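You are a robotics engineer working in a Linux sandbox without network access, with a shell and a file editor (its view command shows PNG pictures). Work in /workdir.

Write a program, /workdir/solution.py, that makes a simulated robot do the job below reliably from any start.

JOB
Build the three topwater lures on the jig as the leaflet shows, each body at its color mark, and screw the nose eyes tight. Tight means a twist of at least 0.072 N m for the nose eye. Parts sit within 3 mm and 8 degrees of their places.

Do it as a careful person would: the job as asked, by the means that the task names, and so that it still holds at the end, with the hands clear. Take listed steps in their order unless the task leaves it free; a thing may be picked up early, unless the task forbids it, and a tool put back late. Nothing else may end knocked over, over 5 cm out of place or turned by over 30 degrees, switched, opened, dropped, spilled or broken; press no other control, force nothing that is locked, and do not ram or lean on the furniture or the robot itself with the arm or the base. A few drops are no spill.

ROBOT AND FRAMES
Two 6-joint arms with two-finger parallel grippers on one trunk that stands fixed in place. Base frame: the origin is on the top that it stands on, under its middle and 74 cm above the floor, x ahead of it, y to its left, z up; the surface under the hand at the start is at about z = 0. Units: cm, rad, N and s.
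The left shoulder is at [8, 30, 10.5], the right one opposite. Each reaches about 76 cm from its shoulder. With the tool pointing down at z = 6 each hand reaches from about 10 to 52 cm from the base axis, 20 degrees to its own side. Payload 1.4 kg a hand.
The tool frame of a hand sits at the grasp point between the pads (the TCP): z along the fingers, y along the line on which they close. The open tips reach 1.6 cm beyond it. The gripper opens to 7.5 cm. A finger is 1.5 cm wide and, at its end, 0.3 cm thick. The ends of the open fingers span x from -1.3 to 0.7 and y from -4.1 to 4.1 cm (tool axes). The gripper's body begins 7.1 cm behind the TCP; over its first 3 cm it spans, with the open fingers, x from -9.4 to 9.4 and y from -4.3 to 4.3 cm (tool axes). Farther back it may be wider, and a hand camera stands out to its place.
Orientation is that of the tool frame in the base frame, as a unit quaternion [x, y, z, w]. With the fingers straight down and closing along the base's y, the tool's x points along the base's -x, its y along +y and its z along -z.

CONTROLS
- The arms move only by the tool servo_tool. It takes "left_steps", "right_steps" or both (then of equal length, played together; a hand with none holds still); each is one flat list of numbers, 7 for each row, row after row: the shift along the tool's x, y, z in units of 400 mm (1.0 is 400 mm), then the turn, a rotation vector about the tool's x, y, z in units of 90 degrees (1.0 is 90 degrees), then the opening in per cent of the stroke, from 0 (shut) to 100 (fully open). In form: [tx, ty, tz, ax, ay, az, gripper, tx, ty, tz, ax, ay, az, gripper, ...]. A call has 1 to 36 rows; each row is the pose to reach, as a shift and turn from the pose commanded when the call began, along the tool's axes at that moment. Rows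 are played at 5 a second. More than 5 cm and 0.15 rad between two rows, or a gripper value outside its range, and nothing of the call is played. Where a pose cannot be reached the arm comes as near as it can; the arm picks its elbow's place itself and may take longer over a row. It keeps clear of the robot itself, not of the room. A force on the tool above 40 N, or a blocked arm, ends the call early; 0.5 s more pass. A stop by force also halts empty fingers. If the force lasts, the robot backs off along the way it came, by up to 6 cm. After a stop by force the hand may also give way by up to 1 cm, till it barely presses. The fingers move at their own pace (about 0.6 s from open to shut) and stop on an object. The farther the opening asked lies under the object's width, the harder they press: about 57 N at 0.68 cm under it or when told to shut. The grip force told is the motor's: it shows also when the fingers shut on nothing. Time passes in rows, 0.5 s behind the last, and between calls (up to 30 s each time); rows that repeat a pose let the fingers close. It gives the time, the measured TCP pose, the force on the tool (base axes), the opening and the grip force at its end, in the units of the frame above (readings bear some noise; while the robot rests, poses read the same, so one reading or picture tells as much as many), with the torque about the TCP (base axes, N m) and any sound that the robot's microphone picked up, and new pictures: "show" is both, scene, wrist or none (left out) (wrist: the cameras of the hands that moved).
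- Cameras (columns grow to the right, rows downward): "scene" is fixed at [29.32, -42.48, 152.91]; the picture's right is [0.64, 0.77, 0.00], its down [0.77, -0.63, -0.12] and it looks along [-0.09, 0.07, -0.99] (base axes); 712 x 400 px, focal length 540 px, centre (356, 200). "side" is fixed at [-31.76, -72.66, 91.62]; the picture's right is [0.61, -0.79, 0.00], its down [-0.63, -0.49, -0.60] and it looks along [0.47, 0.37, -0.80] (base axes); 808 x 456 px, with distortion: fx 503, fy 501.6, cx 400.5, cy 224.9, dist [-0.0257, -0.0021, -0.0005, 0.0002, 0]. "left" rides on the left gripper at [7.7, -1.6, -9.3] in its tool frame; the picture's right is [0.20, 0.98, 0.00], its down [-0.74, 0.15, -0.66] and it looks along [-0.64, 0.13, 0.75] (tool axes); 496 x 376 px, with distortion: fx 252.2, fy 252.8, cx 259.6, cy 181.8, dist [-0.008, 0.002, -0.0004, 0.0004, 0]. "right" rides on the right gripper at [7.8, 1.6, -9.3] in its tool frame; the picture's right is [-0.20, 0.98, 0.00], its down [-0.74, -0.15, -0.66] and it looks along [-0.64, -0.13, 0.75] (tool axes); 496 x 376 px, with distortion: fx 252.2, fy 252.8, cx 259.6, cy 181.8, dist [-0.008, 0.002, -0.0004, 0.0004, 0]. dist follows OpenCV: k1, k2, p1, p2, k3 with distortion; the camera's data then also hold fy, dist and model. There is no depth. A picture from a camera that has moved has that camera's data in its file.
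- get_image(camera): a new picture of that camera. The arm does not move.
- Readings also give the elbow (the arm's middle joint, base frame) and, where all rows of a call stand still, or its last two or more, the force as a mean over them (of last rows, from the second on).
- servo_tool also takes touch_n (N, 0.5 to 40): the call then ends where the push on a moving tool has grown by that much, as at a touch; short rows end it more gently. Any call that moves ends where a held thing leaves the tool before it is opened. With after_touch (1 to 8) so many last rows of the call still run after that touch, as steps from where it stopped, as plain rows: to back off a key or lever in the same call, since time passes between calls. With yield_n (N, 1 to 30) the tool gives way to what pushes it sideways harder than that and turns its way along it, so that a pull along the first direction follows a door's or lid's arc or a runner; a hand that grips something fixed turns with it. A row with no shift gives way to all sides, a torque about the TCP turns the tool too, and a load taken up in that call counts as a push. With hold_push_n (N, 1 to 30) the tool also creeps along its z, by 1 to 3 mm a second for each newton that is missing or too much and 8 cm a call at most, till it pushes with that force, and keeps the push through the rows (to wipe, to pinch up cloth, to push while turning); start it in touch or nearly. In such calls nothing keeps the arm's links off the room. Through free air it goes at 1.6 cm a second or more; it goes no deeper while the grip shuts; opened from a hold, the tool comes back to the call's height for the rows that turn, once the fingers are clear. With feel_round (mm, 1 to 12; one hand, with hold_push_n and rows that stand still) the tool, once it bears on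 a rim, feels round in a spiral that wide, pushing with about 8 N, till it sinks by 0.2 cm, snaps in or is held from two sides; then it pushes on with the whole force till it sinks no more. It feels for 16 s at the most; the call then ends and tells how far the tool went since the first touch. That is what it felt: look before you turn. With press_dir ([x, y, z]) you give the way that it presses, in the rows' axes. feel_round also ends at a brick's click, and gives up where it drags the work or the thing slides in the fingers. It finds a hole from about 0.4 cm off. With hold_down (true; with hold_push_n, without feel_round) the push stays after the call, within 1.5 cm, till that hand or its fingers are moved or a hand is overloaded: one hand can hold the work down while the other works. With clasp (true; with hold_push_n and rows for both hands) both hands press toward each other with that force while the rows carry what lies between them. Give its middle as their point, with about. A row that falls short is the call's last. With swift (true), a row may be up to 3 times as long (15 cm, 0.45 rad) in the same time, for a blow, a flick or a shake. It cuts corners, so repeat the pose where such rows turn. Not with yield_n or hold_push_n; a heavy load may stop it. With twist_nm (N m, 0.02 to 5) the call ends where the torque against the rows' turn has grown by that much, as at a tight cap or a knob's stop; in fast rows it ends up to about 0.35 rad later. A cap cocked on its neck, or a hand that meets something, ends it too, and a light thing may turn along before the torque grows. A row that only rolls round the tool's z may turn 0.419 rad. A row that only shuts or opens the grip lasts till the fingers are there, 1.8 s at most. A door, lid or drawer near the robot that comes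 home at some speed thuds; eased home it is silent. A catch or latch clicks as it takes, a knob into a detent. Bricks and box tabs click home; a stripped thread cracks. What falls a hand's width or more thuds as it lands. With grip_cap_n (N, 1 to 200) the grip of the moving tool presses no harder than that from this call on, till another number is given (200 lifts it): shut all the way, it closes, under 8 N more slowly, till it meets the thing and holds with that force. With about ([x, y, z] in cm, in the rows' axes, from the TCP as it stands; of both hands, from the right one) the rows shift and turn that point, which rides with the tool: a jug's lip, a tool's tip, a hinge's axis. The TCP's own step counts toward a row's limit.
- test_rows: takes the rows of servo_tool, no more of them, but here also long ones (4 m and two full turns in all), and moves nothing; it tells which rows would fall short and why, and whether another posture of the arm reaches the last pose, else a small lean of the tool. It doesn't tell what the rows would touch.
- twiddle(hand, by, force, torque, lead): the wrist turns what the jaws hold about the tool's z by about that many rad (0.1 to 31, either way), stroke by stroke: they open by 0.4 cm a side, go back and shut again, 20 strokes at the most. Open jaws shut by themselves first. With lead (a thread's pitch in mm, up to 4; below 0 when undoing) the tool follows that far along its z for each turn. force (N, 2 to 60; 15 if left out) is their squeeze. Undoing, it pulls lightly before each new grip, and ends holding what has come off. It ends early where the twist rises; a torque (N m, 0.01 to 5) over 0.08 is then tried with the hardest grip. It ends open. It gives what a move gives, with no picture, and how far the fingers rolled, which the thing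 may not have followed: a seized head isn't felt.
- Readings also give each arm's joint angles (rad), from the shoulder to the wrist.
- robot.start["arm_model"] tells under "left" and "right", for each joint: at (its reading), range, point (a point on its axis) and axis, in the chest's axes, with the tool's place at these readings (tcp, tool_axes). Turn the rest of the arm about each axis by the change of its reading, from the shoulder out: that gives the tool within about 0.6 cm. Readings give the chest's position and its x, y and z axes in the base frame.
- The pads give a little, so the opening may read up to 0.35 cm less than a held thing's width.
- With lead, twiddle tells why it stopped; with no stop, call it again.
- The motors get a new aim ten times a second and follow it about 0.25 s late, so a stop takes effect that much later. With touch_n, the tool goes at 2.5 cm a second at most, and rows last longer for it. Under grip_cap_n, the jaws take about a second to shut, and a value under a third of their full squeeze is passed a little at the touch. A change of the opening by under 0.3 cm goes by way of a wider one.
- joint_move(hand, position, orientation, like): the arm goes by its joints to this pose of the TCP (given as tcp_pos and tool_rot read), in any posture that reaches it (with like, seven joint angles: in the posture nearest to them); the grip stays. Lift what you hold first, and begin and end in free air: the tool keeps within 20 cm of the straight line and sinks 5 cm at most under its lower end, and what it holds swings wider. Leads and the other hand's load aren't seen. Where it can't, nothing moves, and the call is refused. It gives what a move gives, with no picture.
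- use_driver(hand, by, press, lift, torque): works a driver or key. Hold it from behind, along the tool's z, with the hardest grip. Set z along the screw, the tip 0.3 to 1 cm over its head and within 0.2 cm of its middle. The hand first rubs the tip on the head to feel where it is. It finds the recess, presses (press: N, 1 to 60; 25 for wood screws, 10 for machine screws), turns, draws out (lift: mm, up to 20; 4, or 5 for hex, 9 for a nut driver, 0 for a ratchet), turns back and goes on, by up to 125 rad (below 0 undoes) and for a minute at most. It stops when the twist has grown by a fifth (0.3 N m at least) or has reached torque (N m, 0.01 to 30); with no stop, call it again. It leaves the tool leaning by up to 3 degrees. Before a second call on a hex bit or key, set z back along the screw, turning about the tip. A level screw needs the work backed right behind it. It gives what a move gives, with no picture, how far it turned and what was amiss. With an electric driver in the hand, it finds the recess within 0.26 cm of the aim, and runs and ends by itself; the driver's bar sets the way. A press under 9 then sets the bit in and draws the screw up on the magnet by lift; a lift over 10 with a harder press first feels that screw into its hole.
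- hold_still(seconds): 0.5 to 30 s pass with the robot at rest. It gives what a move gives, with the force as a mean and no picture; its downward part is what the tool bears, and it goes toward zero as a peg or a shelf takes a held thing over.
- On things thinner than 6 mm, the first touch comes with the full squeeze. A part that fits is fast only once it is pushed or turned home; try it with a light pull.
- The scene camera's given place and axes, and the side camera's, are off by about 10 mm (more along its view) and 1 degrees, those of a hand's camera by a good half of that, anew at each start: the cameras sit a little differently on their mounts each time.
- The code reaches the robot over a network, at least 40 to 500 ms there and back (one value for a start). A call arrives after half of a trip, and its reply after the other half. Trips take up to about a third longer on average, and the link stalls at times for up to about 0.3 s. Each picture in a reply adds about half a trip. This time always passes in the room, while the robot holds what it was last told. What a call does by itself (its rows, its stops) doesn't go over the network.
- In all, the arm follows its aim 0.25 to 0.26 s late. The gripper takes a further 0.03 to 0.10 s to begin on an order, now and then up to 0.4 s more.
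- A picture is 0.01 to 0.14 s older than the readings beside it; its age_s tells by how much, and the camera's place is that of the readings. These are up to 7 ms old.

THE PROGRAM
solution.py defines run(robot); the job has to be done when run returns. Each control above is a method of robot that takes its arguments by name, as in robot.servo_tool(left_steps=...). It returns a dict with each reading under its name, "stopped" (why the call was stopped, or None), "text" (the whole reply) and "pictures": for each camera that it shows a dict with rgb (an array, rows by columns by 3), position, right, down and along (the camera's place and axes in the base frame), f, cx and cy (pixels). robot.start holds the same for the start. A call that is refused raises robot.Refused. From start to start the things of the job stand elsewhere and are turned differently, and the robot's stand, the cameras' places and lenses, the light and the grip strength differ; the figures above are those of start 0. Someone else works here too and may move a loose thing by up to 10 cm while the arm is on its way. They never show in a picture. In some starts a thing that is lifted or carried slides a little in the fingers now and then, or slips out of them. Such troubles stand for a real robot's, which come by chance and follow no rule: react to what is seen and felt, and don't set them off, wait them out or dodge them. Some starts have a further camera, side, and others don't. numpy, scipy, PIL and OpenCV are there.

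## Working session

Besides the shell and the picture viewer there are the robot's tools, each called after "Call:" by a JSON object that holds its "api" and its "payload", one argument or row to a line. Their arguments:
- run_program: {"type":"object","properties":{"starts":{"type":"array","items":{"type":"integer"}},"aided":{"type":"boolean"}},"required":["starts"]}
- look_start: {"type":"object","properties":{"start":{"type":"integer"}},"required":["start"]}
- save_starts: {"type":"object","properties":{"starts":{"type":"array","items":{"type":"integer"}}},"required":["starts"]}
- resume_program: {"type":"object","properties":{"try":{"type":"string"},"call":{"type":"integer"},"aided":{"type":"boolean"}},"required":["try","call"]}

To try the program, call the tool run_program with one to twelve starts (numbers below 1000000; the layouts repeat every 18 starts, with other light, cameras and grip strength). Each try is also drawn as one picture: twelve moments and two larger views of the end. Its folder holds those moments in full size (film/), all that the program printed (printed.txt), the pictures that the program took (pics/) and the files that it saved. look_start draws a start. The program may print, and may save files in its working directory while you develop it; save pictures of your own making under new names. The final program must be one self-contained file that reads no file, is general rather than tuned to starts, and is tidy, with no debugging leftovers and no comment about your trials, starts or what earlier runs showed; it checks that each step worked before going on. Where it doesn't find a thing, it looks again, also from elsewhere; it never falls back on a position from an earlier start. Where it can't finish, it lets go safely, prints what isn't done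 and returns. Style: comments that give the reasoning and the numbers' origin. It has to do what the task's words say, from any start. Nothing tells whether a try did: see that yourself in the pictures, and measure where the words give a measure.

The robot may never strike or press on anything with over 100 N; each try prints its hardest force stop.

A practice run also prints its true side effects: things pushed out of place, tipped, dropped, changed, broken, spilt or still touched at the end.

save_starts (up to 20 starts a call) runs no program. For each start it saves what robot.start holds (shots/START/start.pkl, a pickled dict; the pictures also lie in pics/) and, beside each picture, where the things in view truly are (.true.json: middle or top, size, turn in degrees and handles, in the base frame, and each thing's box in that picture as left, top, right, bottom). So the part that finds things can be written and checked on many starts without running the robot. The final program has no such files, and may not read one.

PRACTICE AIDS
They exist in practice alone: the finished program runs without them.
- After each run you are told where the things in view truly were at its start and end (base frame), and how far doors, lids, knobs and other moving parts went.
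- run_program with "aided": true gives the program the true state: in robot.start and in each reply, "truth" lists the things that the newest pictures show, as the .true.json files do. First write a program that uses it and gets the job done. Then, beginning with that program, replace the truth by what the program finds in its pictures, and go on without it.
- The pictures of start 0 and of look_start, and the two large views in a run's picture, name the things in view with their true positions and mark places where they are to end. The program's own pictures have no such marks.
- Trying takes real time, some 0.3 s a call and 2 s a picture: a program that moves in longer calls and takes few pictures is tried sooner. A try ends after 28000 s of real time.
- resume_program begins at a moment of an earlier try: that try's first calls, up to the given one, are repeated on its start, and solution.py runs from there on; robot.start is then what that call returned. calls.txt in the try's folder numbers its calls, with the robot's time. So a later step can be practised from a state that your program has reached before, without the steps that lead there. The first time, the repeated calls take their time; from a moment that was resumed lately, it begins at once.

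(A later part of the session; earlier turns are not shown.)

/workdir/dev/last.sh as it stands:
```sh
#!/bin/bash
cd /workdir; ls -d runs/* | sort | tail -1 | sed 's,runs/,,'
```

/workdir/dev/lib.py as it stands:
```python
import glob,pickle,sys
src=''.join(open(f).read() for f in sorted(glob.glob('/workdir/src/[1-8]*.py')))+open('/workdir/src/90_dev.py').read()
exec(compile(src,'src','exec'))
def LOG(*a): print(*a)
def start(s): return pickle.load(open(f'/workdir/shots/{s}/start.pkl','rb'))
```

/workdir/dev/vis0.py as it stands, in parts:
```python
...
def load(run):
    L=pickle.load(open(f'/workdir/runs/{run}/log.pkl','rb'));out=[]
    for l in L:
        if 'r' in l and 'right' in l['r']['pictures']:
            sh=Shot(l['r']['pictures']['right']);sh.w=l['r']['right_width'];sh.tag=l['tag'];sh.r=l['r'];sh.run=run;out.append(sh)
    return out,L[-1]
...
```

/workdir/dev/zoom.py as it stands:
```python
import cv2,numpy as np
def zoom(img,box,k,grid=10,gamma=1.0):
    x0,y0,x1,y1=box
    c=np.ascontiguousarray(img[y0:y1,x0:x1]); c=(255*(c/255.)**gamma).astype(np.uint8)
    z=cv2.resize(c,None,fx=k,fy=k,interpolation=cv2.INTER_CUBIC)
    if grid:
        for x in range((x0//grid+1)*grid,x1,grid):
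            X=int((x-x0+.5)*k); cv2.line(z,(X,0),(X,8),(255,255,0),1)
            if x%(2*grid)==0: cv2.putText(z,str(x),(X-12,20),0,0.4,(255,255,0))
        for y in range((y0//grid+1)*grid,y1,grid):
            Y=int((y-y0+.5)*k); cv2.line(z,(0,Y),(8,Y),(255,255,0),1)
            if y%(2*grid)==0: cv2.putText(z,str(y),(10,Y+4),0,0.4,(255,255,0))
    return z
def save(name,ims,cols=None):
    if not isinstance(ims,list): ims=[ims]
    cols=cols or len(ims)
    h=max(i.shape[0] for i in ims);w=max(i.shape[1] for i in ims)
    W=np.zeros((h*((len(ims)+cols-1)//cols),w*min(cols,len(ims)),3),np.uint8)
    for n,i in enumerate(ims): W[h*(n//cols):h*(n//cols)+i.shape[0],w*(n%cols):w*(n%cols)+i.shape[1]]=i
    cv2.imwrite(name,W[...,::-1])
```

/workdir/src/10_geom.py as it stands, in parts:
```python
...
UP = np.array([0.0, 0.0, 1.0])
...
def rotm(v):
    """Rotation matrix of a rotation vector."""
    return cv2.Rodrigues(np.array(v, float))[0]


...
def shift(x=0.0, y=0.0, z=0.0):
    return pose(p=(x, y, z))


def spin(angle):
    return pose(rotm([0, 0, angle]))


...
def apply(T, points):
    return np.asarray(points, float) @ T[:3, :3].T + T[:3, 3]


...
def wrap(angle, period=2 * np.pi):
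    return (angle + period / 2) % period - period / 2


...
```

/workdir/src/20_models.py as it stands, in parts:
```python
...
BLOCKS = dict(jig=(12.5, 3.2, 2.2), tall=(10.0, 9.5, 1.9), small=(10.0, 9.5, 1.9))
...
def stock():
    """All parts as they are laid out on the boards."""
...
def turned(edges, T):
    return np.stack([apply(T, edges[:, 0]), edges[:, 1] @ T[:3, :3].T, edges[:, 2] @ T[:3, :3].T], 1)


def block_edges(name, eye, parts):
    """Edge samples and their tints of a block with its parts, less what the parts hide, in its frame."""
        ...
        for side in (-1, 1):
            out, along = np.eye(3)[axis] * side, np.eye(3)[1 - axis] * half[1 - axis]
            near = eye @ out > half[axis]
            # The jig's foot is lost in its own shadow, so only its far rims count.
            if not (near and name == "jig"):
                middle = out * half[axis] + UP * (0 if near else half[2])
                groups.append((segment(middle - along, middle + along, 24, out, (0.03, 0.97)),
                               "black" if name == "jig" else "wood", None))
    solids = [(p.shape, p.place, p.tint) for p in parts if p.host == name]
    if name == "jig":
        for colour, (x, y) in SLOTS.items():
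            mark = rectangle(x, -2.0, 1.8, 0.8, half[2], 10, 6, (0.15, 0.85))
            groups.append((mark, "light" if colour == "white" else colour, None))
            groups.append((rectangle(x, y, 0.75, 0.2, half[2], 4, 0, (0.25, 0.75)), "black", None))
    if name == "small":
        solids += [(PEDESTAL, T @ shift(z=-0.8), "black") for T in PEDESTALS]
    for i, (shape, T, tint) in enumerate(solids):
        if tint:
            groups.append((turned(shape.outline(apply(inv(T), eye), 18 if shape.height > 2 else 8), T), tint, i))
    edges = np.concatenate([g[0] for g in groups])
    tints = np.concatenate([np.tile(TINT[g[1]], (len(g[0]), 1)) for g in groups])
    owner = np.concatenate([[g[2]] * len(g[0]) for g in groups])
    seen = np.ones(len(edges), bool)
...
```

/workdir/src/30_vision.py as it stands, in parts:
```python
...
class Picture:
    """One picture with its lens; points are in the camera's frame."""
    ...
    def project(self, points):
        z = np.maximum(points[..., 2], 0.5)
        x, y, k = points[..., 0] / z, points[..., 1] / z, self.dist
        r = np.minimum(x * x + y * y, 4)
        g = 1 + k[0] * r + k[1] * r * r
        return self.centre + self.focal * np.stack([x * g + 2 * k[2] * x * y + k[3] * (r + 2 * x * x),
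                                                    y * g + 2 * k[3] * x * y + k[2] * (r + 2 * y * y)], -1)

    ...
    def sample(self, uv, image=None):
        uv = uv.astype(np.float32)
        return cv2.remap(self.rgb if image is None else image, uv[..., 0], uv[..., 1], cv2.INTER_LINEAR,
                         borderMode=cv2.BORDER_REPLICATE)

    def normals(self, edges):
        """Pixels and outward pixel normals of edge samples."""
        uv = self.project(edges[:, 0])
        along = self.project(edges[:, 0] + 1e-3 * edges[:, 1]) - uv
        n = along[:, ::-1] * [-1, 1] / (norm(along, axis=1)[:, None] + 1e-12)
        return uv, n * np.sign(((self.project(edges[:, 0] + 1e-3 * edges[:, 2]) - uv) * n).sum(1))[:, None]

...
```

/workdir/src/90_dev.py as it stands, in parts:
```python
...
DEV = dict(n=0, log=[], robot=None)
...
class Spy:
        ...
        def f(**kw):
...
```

Call:
{"api": "resume_program", "payload": {
  "try": "014_start0",
  "call": 153,
  "aided": true
}}

```text
start 0: the program ran to its end; ended at 552 s after 37 calls; force stops 0; side effects: tl head1 is still touched; picture: runs/015_start0/film.png
truly, at the start (base frame, cm): lure jig middle [21.0, -35.0, 1.1], turned -90.0 degrees; lure shaft middle [29.9, -2.9, 7.2], turned -109.0 degrees; propeller middle [19.5, -66.6, 3.2], turned -95.0 degrees; red bead middle [13.1, -59.4, 3.3], turned -95.0 degrees; white lure body middle [21.6, -6.9, 4.3], turned -109.0 degrees; red lure head middle [13.4, -11.0, 3.4], turned -109.0 degrees; lure shaft middle [27.8, -9.1, 7.2], turned -109.0 degrees; propeller middle [18.9, -73.4, 3.2], turned -95.0 degrees; red bead middle [12.5, -65.8, 3.3], turned -95.0 degrees; orange lure body middle [19.5, -13.1, 3.8], turned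 -109.0 degrees; propeller middle [25.8, -67.2, 3.2], turned -95.0 degrees; black lure head middle [17.6, 1.3, 3.4], turned -109.0 degrees; lure shaft middle [25.6, -15.2, 7.2], turned -109.0 degrees; propeller middle [25.2, -74.0, 3.2], turned -95.0 degrees; red bead middle [12.0, -72.3, 3.3], turned -95.0 degrees; green lure body middle [23.7, -0.8, 4.3], turned -109.0 degrees
truly, at the end (base frame, cm): lure jig middle [21.0, -35.0, 1.1], turned -90.0 degrees; lure shaft middle [29.9, -2.9, 7.2], turned -109.0 degrees; propeller middle [21.7, -34.9, 4.1], turned -93.0 degrees; red bead middle [13.1, -59.3, 3.3], turned -95.0 degrees; white lure body middle [21.6, -7.0, 4.3], turned -109.0 degrees; red lure head middle [13.4, -11.0, 3.4], turned -109.0 degrees; lure shaft middle [27.8, -9.1, 7.2], turned -109.0 degrees; propeller middle [18.9, -73.3, 3.2], turned -95.0 degrees; red bead middle [21.8, -34.9, 5.2], turned -48.0 degrees; orange lure body middle [26.5, -38.9, 1.0], turned 71.0 degrees; propeller middle [21.8, -34.8, 6.2], turned -48.0 degrees; black lure head middle [21.9, -34.7, 8.2], turned -156.0 degrees; lure shaft middle [21.8, -34.8, 7.5], turned -90.0 degrees; propeller middle [25.2, -73.9, 3.2], turned -95.0 degrees; red bead middle [12.0, -72.2, 3.3], turned -95.0 degrees; green lure body middle [23.7, -0.8, 4.3], turned -109.0 degrees
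```

```bash
cd /workdir; dev/last.sh; sed -n '/^\[153\]/,$p' runs/$(dev/last.sh)/log.txt | sed 's/ d \[.*//'
```

```text
015_start0
[153] head w 2.36 F [0.7, 0.9, 2.8] ('black lure h', [21.6, -35.0, 15.3], -125.0, 1) [ 21.837 -35.327  13.714]
[153] resume fix [ 0.  0. -0.  0. -0.  0.]
[154] head w 2.37 F [2.3, 0.2, 2.9] ('black lure h', [21.7, -35.1, 12.2], -124.0, 1) [ 21.784 -35.342  10.671]
[154] [ 0.065  0.606 10.671]
[155] head w 4.19 F [0.8, -2.1, 1.4] ('black lure h', [21.6, -35.0, 8.2], -134.0, 1) [ 21.792 -35.234  10.658]
[156] block jig 100/173 px 0.4 surprise 2.1
[156] head w 4.19 F [-2.1, -0.6, -2.7] ('black lure h', [21.6, -35.0, 8.2], -134.0, 1) [ 24.346 -34.956   6.94 ]
[159] block small 199/217 px 1.2 surprise 3.2
[160] block small 183/207 px 0.7 surprise 0.5
[163] fine 2 [ 0.04  -0.029  0.005] [0.    0.    0.002]
[165] block small 156/191 px 0.7 surprise 2.9
[165] eye w 1.19 F [0.7, -2.2, -0.3] None [ 18.037 -59.684   2.7  ]
[166] eye w 1.19 F [0.5, -0.3, -2.2] None [ 18.106 -59.584   4.894]
[168] block jig 114/196 px 1.1 surprise 2.6
[168] eye w 1.19 F [0.4, 0.0, 0.7] None [ 21.98  -35.378  15.086]
[174] fine 5 [-0.003 -0.017  0.019] [ 0.002 -0.002 -0.006]
[175] block jig 114/197 px 1.2 surprise 1.9
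[175] eye w 1.19 F [-0.5, 0.5, -1.9] None [ 21.771 -35.303  14.471]
[175] 0.03118019219320911
[176] 14.2 [-0.029  0.608 14.15 ] [3.0, -2.1, 3.4]
[177] 13.9 [ 0.001  0.557 13.899] [2.5, -1.0, 1.5]
[178] 13.6 [-0.041  0.534 13.809] [4.3, -2.3, 4.5]
[179] 13.3 [ 0.028  0.514 13.788] [2.3, 0.0, 11.4]
[180] eye w 1.19 F [3.0, 0.7, 10.2] None [ 21.652 -35.294  13.774]
[181] twiddle the grip shut on nothing ['fingers rolled: 0.262', 'strokes: 1', 'stopped: the grip shut on nothing']
[181] [-0.625  0.46  10.27 ] 1.689930796155533 0.86 [0.8, 0.4, 2.4] [-0.02, 0.05, 0.0]
[182] get_image None ['taken']
[182] eye w 0.86 F [0.8, 0.4, 2.4] None [ 21.629 -34.656  10.27 ]
[183] twiddle None ['fingers rolled: 0.96', 'strokes: 3']
[183] [-0.482  0.782  8.92 ] 0.8099943824886151 7.5 [1.2, -2.0, 2.5] [0.04, 0.02, 0.06]
[184] get_image None ['taken']
[184] eye w 7.5 F [1.2, -2.0, 2.5] None [ 21.951 -34.801   8.92 ]
[185] twiddle None ['fingers rolled: 0.035', 'strokes: 2']
[185] [-0.031  0.491  7.449] 0.5753591334034102 7.5 [1.3, -0.8, 0.7] [0.01, 0.02, 0.0]
[186] get_image None ['taken']
[186] eye w 7.5 F [1.3, -0.8, 0.7] None [ 21.658 -35.25    7.449]
[187] twiddle the grip shut on nothing ['fingers rolled: 0.0', 'strokes: 0', 'stopped: the grip shut on nothing']
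[187] [0.655 0.002 7.247] 0.520131117668365 0.0 [0.9, -0.8, 1.7] [0.04, 0.03, 0.05]
[188] get_image None ['taken']
[188] eye w 0.0 F [0.9, -0.8, 1.7] None [ 21.167 -35.934   7.247]
[189] twiddle the jaws are shut, and hold nothing ['fingers rolled: 0.0', 'strokes: 0', 'stopped: the jaws are shut, and hold nothing']
[189] [0.655 0.002 7.237] 0.5201311492324545 0.0 [-0.4, 0.2, 1.3] [0.03, 0.01, -0.03]
[190] get_image None ['taken']
[190] eye w 0.0 F [-0.4, 0.2, 1.3] None [ 21.167 -35.934   7.237]
```

```bash
cd /workdir; tail -14 runs/015_start0/calls.txt; python3 dev/view.py 015_start0 4 1.6 135,0,375,260 165n 175n 180n 155n 2>&1 | tail -1; python3 - <<'E'
import pickle
L=pickle.load(open('runs/015_start0/log.pkl','rb'))
for e in L:
    if e[0]!='draw' and e[1] in (180,181,182): print(e[1],e[0],[l for l in e[3]['text'].split('\n') if not l.startswith(('left','chest'))],list(e[3].keys()) if e[1]==182 else '')
E
```

```text
177 299.3 s servo_tool
178 300.4 s servo_tool
179 301.4 s servo_tool
180 302.3 s servo_tool
181 356.9 s twiddle
182 357.1 s get_image
183 423.6 s twiddle
184 423.7 s get_image
185 497.5 s twiddle
186 497.6 s get_image
187 549.5 s twiddle
188 549.7 s get_image
189 551.9 s twiddle
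190 552.1 s get_image
180 servo_tool ['time: 302.3', 'right_tcp_pos: [22.04, -35.04, 15.68]', 'right_tool_rot: [0.203, 0.979, -0.003, -0.01]', 'right_force: [3.0, 0.7, 10.2]', 'right_mean force: [2.39, 0.11, 10.72]', 'right_moment: [-0.04, -0.04, 0.0]', 'right_width: 1.19', 'right_grip_force: 20.2', 'right_joint angles: [-0.318, -0.204, 0.0, 1.887, 1.48, 1.58, 0.089]', 'right_elbow: [2.67, -29.06, 36.52]', "right joints allow a turn about the tool's z of: [2.094, -2.269]"] 
181 twiddle ['time: 356.9', 'right_tcp_pos: [21.8, -34.97, 12.09]', 'right_tool_rot: [0.694, 0.72, -0.008, -0.013]', 'right_force: [0.8, 0.4, 2.4]', 'right_mean force: [0.92, -0.28, 2.19]', 'right_moment: [-0.02, 0.05, 0.0]', 'right_width: 0.86', 'right_grip_force: 25.4', 'right_joint angles: [-0.522, -0.309, 0.0, 2.103, 1.375, 1.58, 1.011]', 'right_elbow: [0.89, -26.88, 35.45]', 'fingers rolled: 0.262', 'strokes: 1', 'stopped: the grip shut on nothing'] 
182 get_image ['taken'] ['stopped', 'text', 'taken', 'truth', 'pictures']
```

View /workdir/pics/a.png

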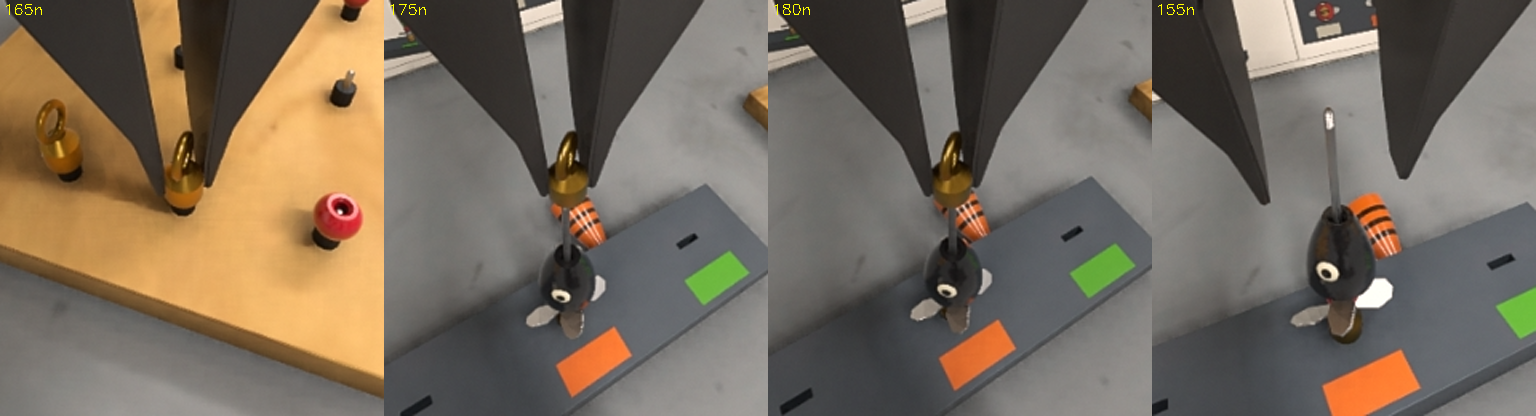

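View /workdir/runs/015_start0/film.png

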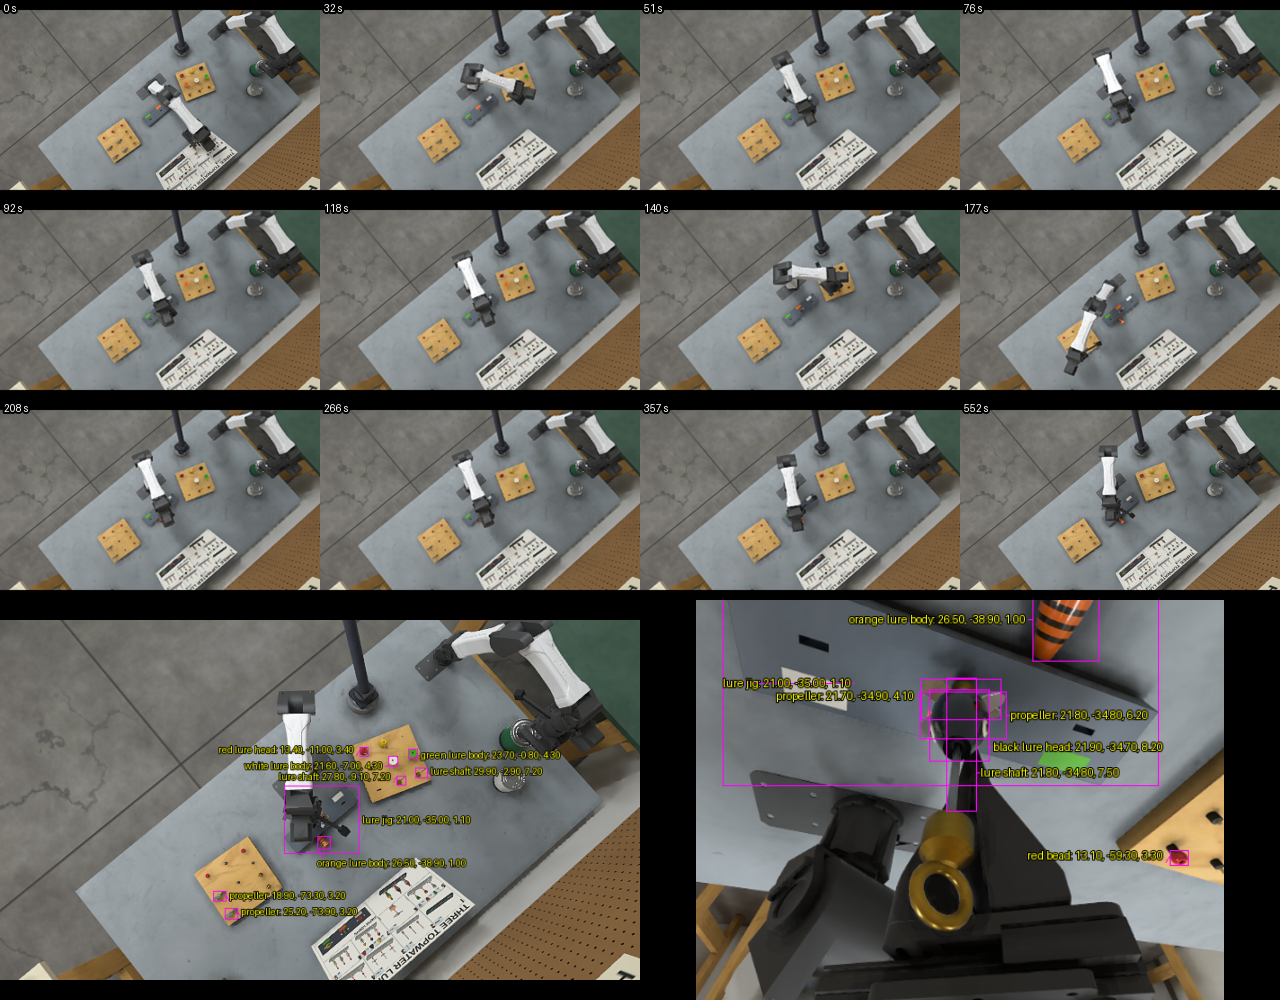

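```bash
cd /workdir
cat > dev/t6.py <<'E'
from lib import *
from zoom import save
ims=[]
for s in list(range(18))+[19,23,27,31,34,36]:
    p=Picture(start(s)['pictures']['scene']);x,y=np.meshgrid(np.arange(70,-8,-.4),np.arange(18,-85,-.4),indexing='ij')
    uv=p.project(apply(inv(p.told),np.stack([x,y,0*x+2],-1)));im=p.sample(uv).astype(np.uint8);cv2.putText(im,str(s),(3,14),0,.5,(255,0,255));ims.append(im)
save('pics/a.png',ims,6)
E
python3 dev/t6.py
```

```text
(no output)
```

View /workdir/pics/a.png

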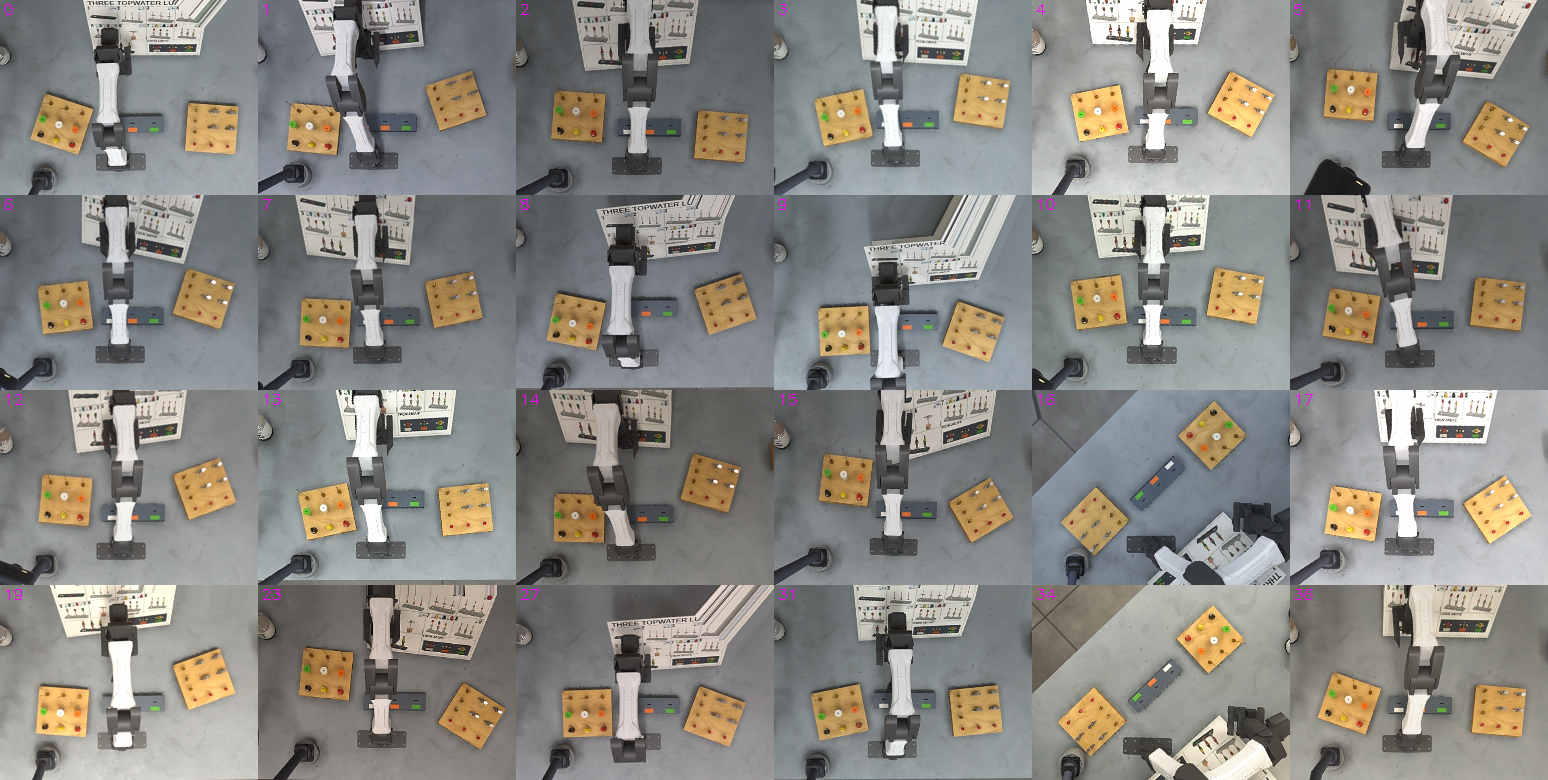

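```bash
cd /workdir; cat > src/35_scene.py <<'E'

def find_from_above(picture, name, parts, allowed):
    """Rough place (x, y, yaw) of a block in the fixed camera's picture, among the places allowed(x, y, yaw).

    The bare block is slid over a top view of the table; its best matches are then tried with the parts
    on them, which tell the two boards, and the sides of a board, apart.
    """
    step, pad = 0.5, 30
    x, y = np.meshgrid(np.arange(-25, 85, step), np.arange(-105, 45, step), indexing="ij")
    uv = picture.project(apply(inv(picture.told), np.stack([x, y, 0 * x + BLOCKS[name][2]], -1)))
    gx, gy = np.gradient(cv2.GaussianBlur(picture.sample(uv), (0, 0), 1.0), axis=(0, 1))
    x, y = x[pad:-pad, pad:-pad], y[pad:-pad, pad:-pad]
    edges, tints = block_edges(name, 150 * UP, None)
    yaws = np.radians(np.arange(0, 360, 4))
    score = np.zeros((len(yaws),) + x.shape, np.float32)
    for layer, yaw in zip(score, yaws):
        drops = {}
        for (point, _, out), tint in zip(turned(edges, spin(yaw)), tints):
            key = (*out, *tint)
            if key not in drops:
                drops[key] = np.clip(-(gx * out[0] + gy * out[1]) @ tint, 0, 12)
            i, j = np.round(point[:2] / step).astype(int) + pad
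            layer += drops[key][i:i + x.shape[0], j:j + x.shape[1]]
        layer *= allowed(x, y, yaw)
    best = (0, None)
    nudges = np.stack(np.meshgrid(*[np.linspace(-1.2, 1.2, 9)] * 2, [0]), -1).reshape(-1, 1, 3)
    for _ in range(10):
        k, i, j = np.unravel_index(score.argmax(), score.shape)
        if score[k, i, j] <= 0:
            break
        score[np.abs(wrap(yaws - yaws[k])) < 0.5, max(i - 10, 0):i + 10, max(j - 10, 0):j + 10] = 0
        for yaw in yaws[k] + np.radians([-3, -1.5, 0, 1.5, 3]):
            T = shift(x[i, j], y[i, j]) @ spin(yaw)
            edges, tints = block_edges(name, apply(inv(T), picture.told[:3, 3]), parts)
            n = picture.normals(turned(edges, inv(picture.told) @ T))[1]
            uv = picture.project(apply(inv(picture.told), apply(T, edges[:, 0]) + nudges))
            support = picture.support(uv, n, tints, 1.0) / len(edges)
            if support.max() > best[0]:
                best = (support.max(), np.r_[T[:2, 3] + nudges[support.argmax(), 0, :2], yaw])
    LOG("above", name, best)  # DEV
    return best[1]

E
python3 - <<'E'
s=open('src/20_models.py').read()
s=s.replace("for p in parts if p.host == name]","for p in parts or () if p.host == name]").replace('if name == "small":','if name == "small" and parts:')
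open('src/20_models.py','w').write(s)
E
cat > dev/t7.py <<'E'
from lib import *
import lib,json
out=[]
lib.LOG=lambda *a:out.append(a[2][0])
for s in range(38):
    p=Picture(start(s)['pictures']['scene']);th=json.load(open(f'shots/{s}/pics/000_scene.true.json'))['things'];f=lambda n:[t for t in th if t['name']==n]
    by=f('propeller')[0]['yaw'];B=np.mean([t['centre'] for t in f('propeller')],0)+rotm([0,0,np.radians(by)])@[-3.6,-3.65,0]
    tr=dict(jig=(f('lure jig')[0]['centre'],f('lure jig')[0]['yaw']),tall=(f('white lure body')[0]['centre'],f('white lure body')[0]['yaw']),small=(B,by))
    got=[];t=time.time();row=[]
    for n in('tall','small','jig'):
        r=find_from_above(p,n,stock(),lambda x,y,a:np.all([x==x]+[np.hypot(x-g[0],y-g[1])>12 for g in got],0));got.append(r)
        row+=[*(r[:2]-tr[n][0][:2]),np.degrees(wrap(r[2]-np.radians(tr[n][1]))),out[-1]]
    print(s,np.array(row).round(1),round(time.time()-t,1))
E
python3 dev/t7.py
```

```text
0 [-1.1  0.4  1.  11.7 -0.3 -0.1  0.5 11.7 -1.2  0.   4.5  8.4] 14.6
1 [ 0.3  2.3  0.  11.4 -0.3  2.5 -1.  11.9  0.3  2.1 -2.   7.6] 13.6
2 [-1.4  0.1 -0.5 10.8 -1.8 -0.6 -1.  11.4 -1.5 -0.3  0.5  9.7] 12.5
3 [ 1.5 -0.1 -0.5 11.7  1.3 -0.5  0.5 11.7  1.5  0.  -0.5  8.9] 12.9
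4 [ 2.7 -0.2 -1.  11.8  2.6 -0.8 -0.5 11.8  2.5 -0.5 -0.5  8.1] 13.4
5 [ 0.7  1.4  0.5 11.6  1.   1.4  1.  11.6  0.8  1.4  0.5  8.4] 12.4
6 [ 0.8  0.2  0.  11.5  0.9  0.   0.  11.7  0.8  0.2  0.5  9.8] 13.0
7 [ 0.   0.6  0.5 11.3  0.5  1.3  0.5 11.2  0.3  1.   0.5  7.7] 13.0
8 [-1.3  1.6 -0.5 11.3 -1.2  1.   0.  11.5 -1.2  1.  -1.   7.7] 11.4
9 [-1.8  0.1  0.  11.5 -1.4 -0.   2.  11.4 -1.8  0.   1.   6.8] 12.6
10 [ 0.9  0.4 -0.5 11.7  0.5 -0.2 -1.5 11.9  0.8  0.   1.   9.4] 10.7
11 [-0.8  1.   0.  10.6 -0.2  0.1  1.  11.3 -0.7  0.5  0.5  8.4] 11.9
12 [ 0.1 -0.3  0.5 11.5  0.2 -0.4 -0.5 11.7  0.  -0.6  0.5 10.1] 11.9
13 [ 0.5 -0.4  0.5 11.7  0.7 -1.1  0.  11.9  0.5 -1.   1.   8.6] 12.4
14 [-0.8  2.8  0.  10.1 -0.3  3.1  0.  11.1 -0.6  2.8  1.   6.5] 10.4
15 [ 1.7 -0.6 -1.5 11.   0.9  0.8 -1.  11.   1.3  0.5 -0.5  9.8] 9.9
16 [ 1.7  0.2 -0.5 11.6  1.4  0.4 -0.5 11.7  1.6  0.2 -0.5 10.6] 8.8
17 [ 2.2  0.7 -0.5 11.8  1.5 -0.1  0.  11.8  2.   0.5 -0.5  8.8] 10.4
18 [ 1.7 -3.1 -0.5 11.3  1.5 -4.6 -1.  10.6  1.5 -3.8 -0.5  7.7] 10.7
19 [ 1.  -0.4  1.5 11.7  2.2 -0.   2.  11.4  2.  -0.2 -2.   7.6] 10.5
20 [-0.4  1.2 -1.  11.7 -0.7  1.4  0.5 11.7 -0.7  1.2  2.   9. ] 9.0
21 [ 3.7  3.3 -2.  11.8  2.8  2.3 -1.  12.   3.3  2.8 -0.5  8.9] 13.1
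22 [-1.1 -1.9  0.5 11.2 -1.5 -1.8 -0.5 11.6 -1.3 -1.8 -0.5  8. ] 12.0
23 [ 3.2 -1.6 -1.  11.1  2.2 -1.6  0.  11.2  2.5 -1.5 -1.   9.3] 9.9
24 [-2.5  0.5  0.  11.4 -2.1  1.   0.  11.5 -2.3  0.7  1.   8.1] 9.7
25 [ 1.  -2.7 -0.5 11.  -0.4 -2.9 -1.  11.4  0.2 -2.8 -2.   8.6] 10.9
26 [-1.5 -1.2 -0.5 11.5 -0.9 -2.3  0.  11.2 -1.2 -1.8  0.5  7.4] 9.6
27 [ 1.1 -0.4  0.  11.3  0.6  0.4 -0.5 11.2  0.9  0.3 -0.5  6.9] 11.0
28 [-0.6 -2.3  0.5 11.4  0.5 -2.   1.5 11.5  0.  -2.3  0.5  8.4] 13.1
29 [-1.4  2.7  0.  11.  -1.7  3.3 -0.5 11.1 -1.4  2.7 -1.   8.1] 10.5
30 [-1.7  2.  -2.5 10.7 -3.3  1.6 -2.  11.  -2.2  2.  -3.5  8.3] 12.0
31 [-2.   0.8  0.5 11.5 -2.   1.1  0.  11.1 -2.3  1.   1.   7.8] 9.1
32 [ 1.1  1.3 -1.5  9.   0.5  0.8 -1.  10.9  0.7  1.1 -0.5  8.9] 13.1
33 [ 0.2 -1.3  0.  11.1  0.3 -1.9  2.  11.   0.3 -1.5  0.5  8.3] 12.5
34 [-1.8  1.2 -2.  11.8 -0.6  1.4 -1.5 11.4 -1.4  1.2 -2.  11.1] 9.9
35 [ 0.4 -1.  -0.5 11.3 -0.1 -0.4  0.  11.6  0.3 -0.6 -1.   8.9] 9.5
36 [ 1.4  1.4 -0.5 11.5  1.   0.9  0.5 11.7  1.3  0.7 -0.5  8.4] 9.9
37 [ 0.2  0.8  1.5 11.2  0.7  0.8  0.5 11.2  0.5  0.7 -0.5  7.2] 11.5
```

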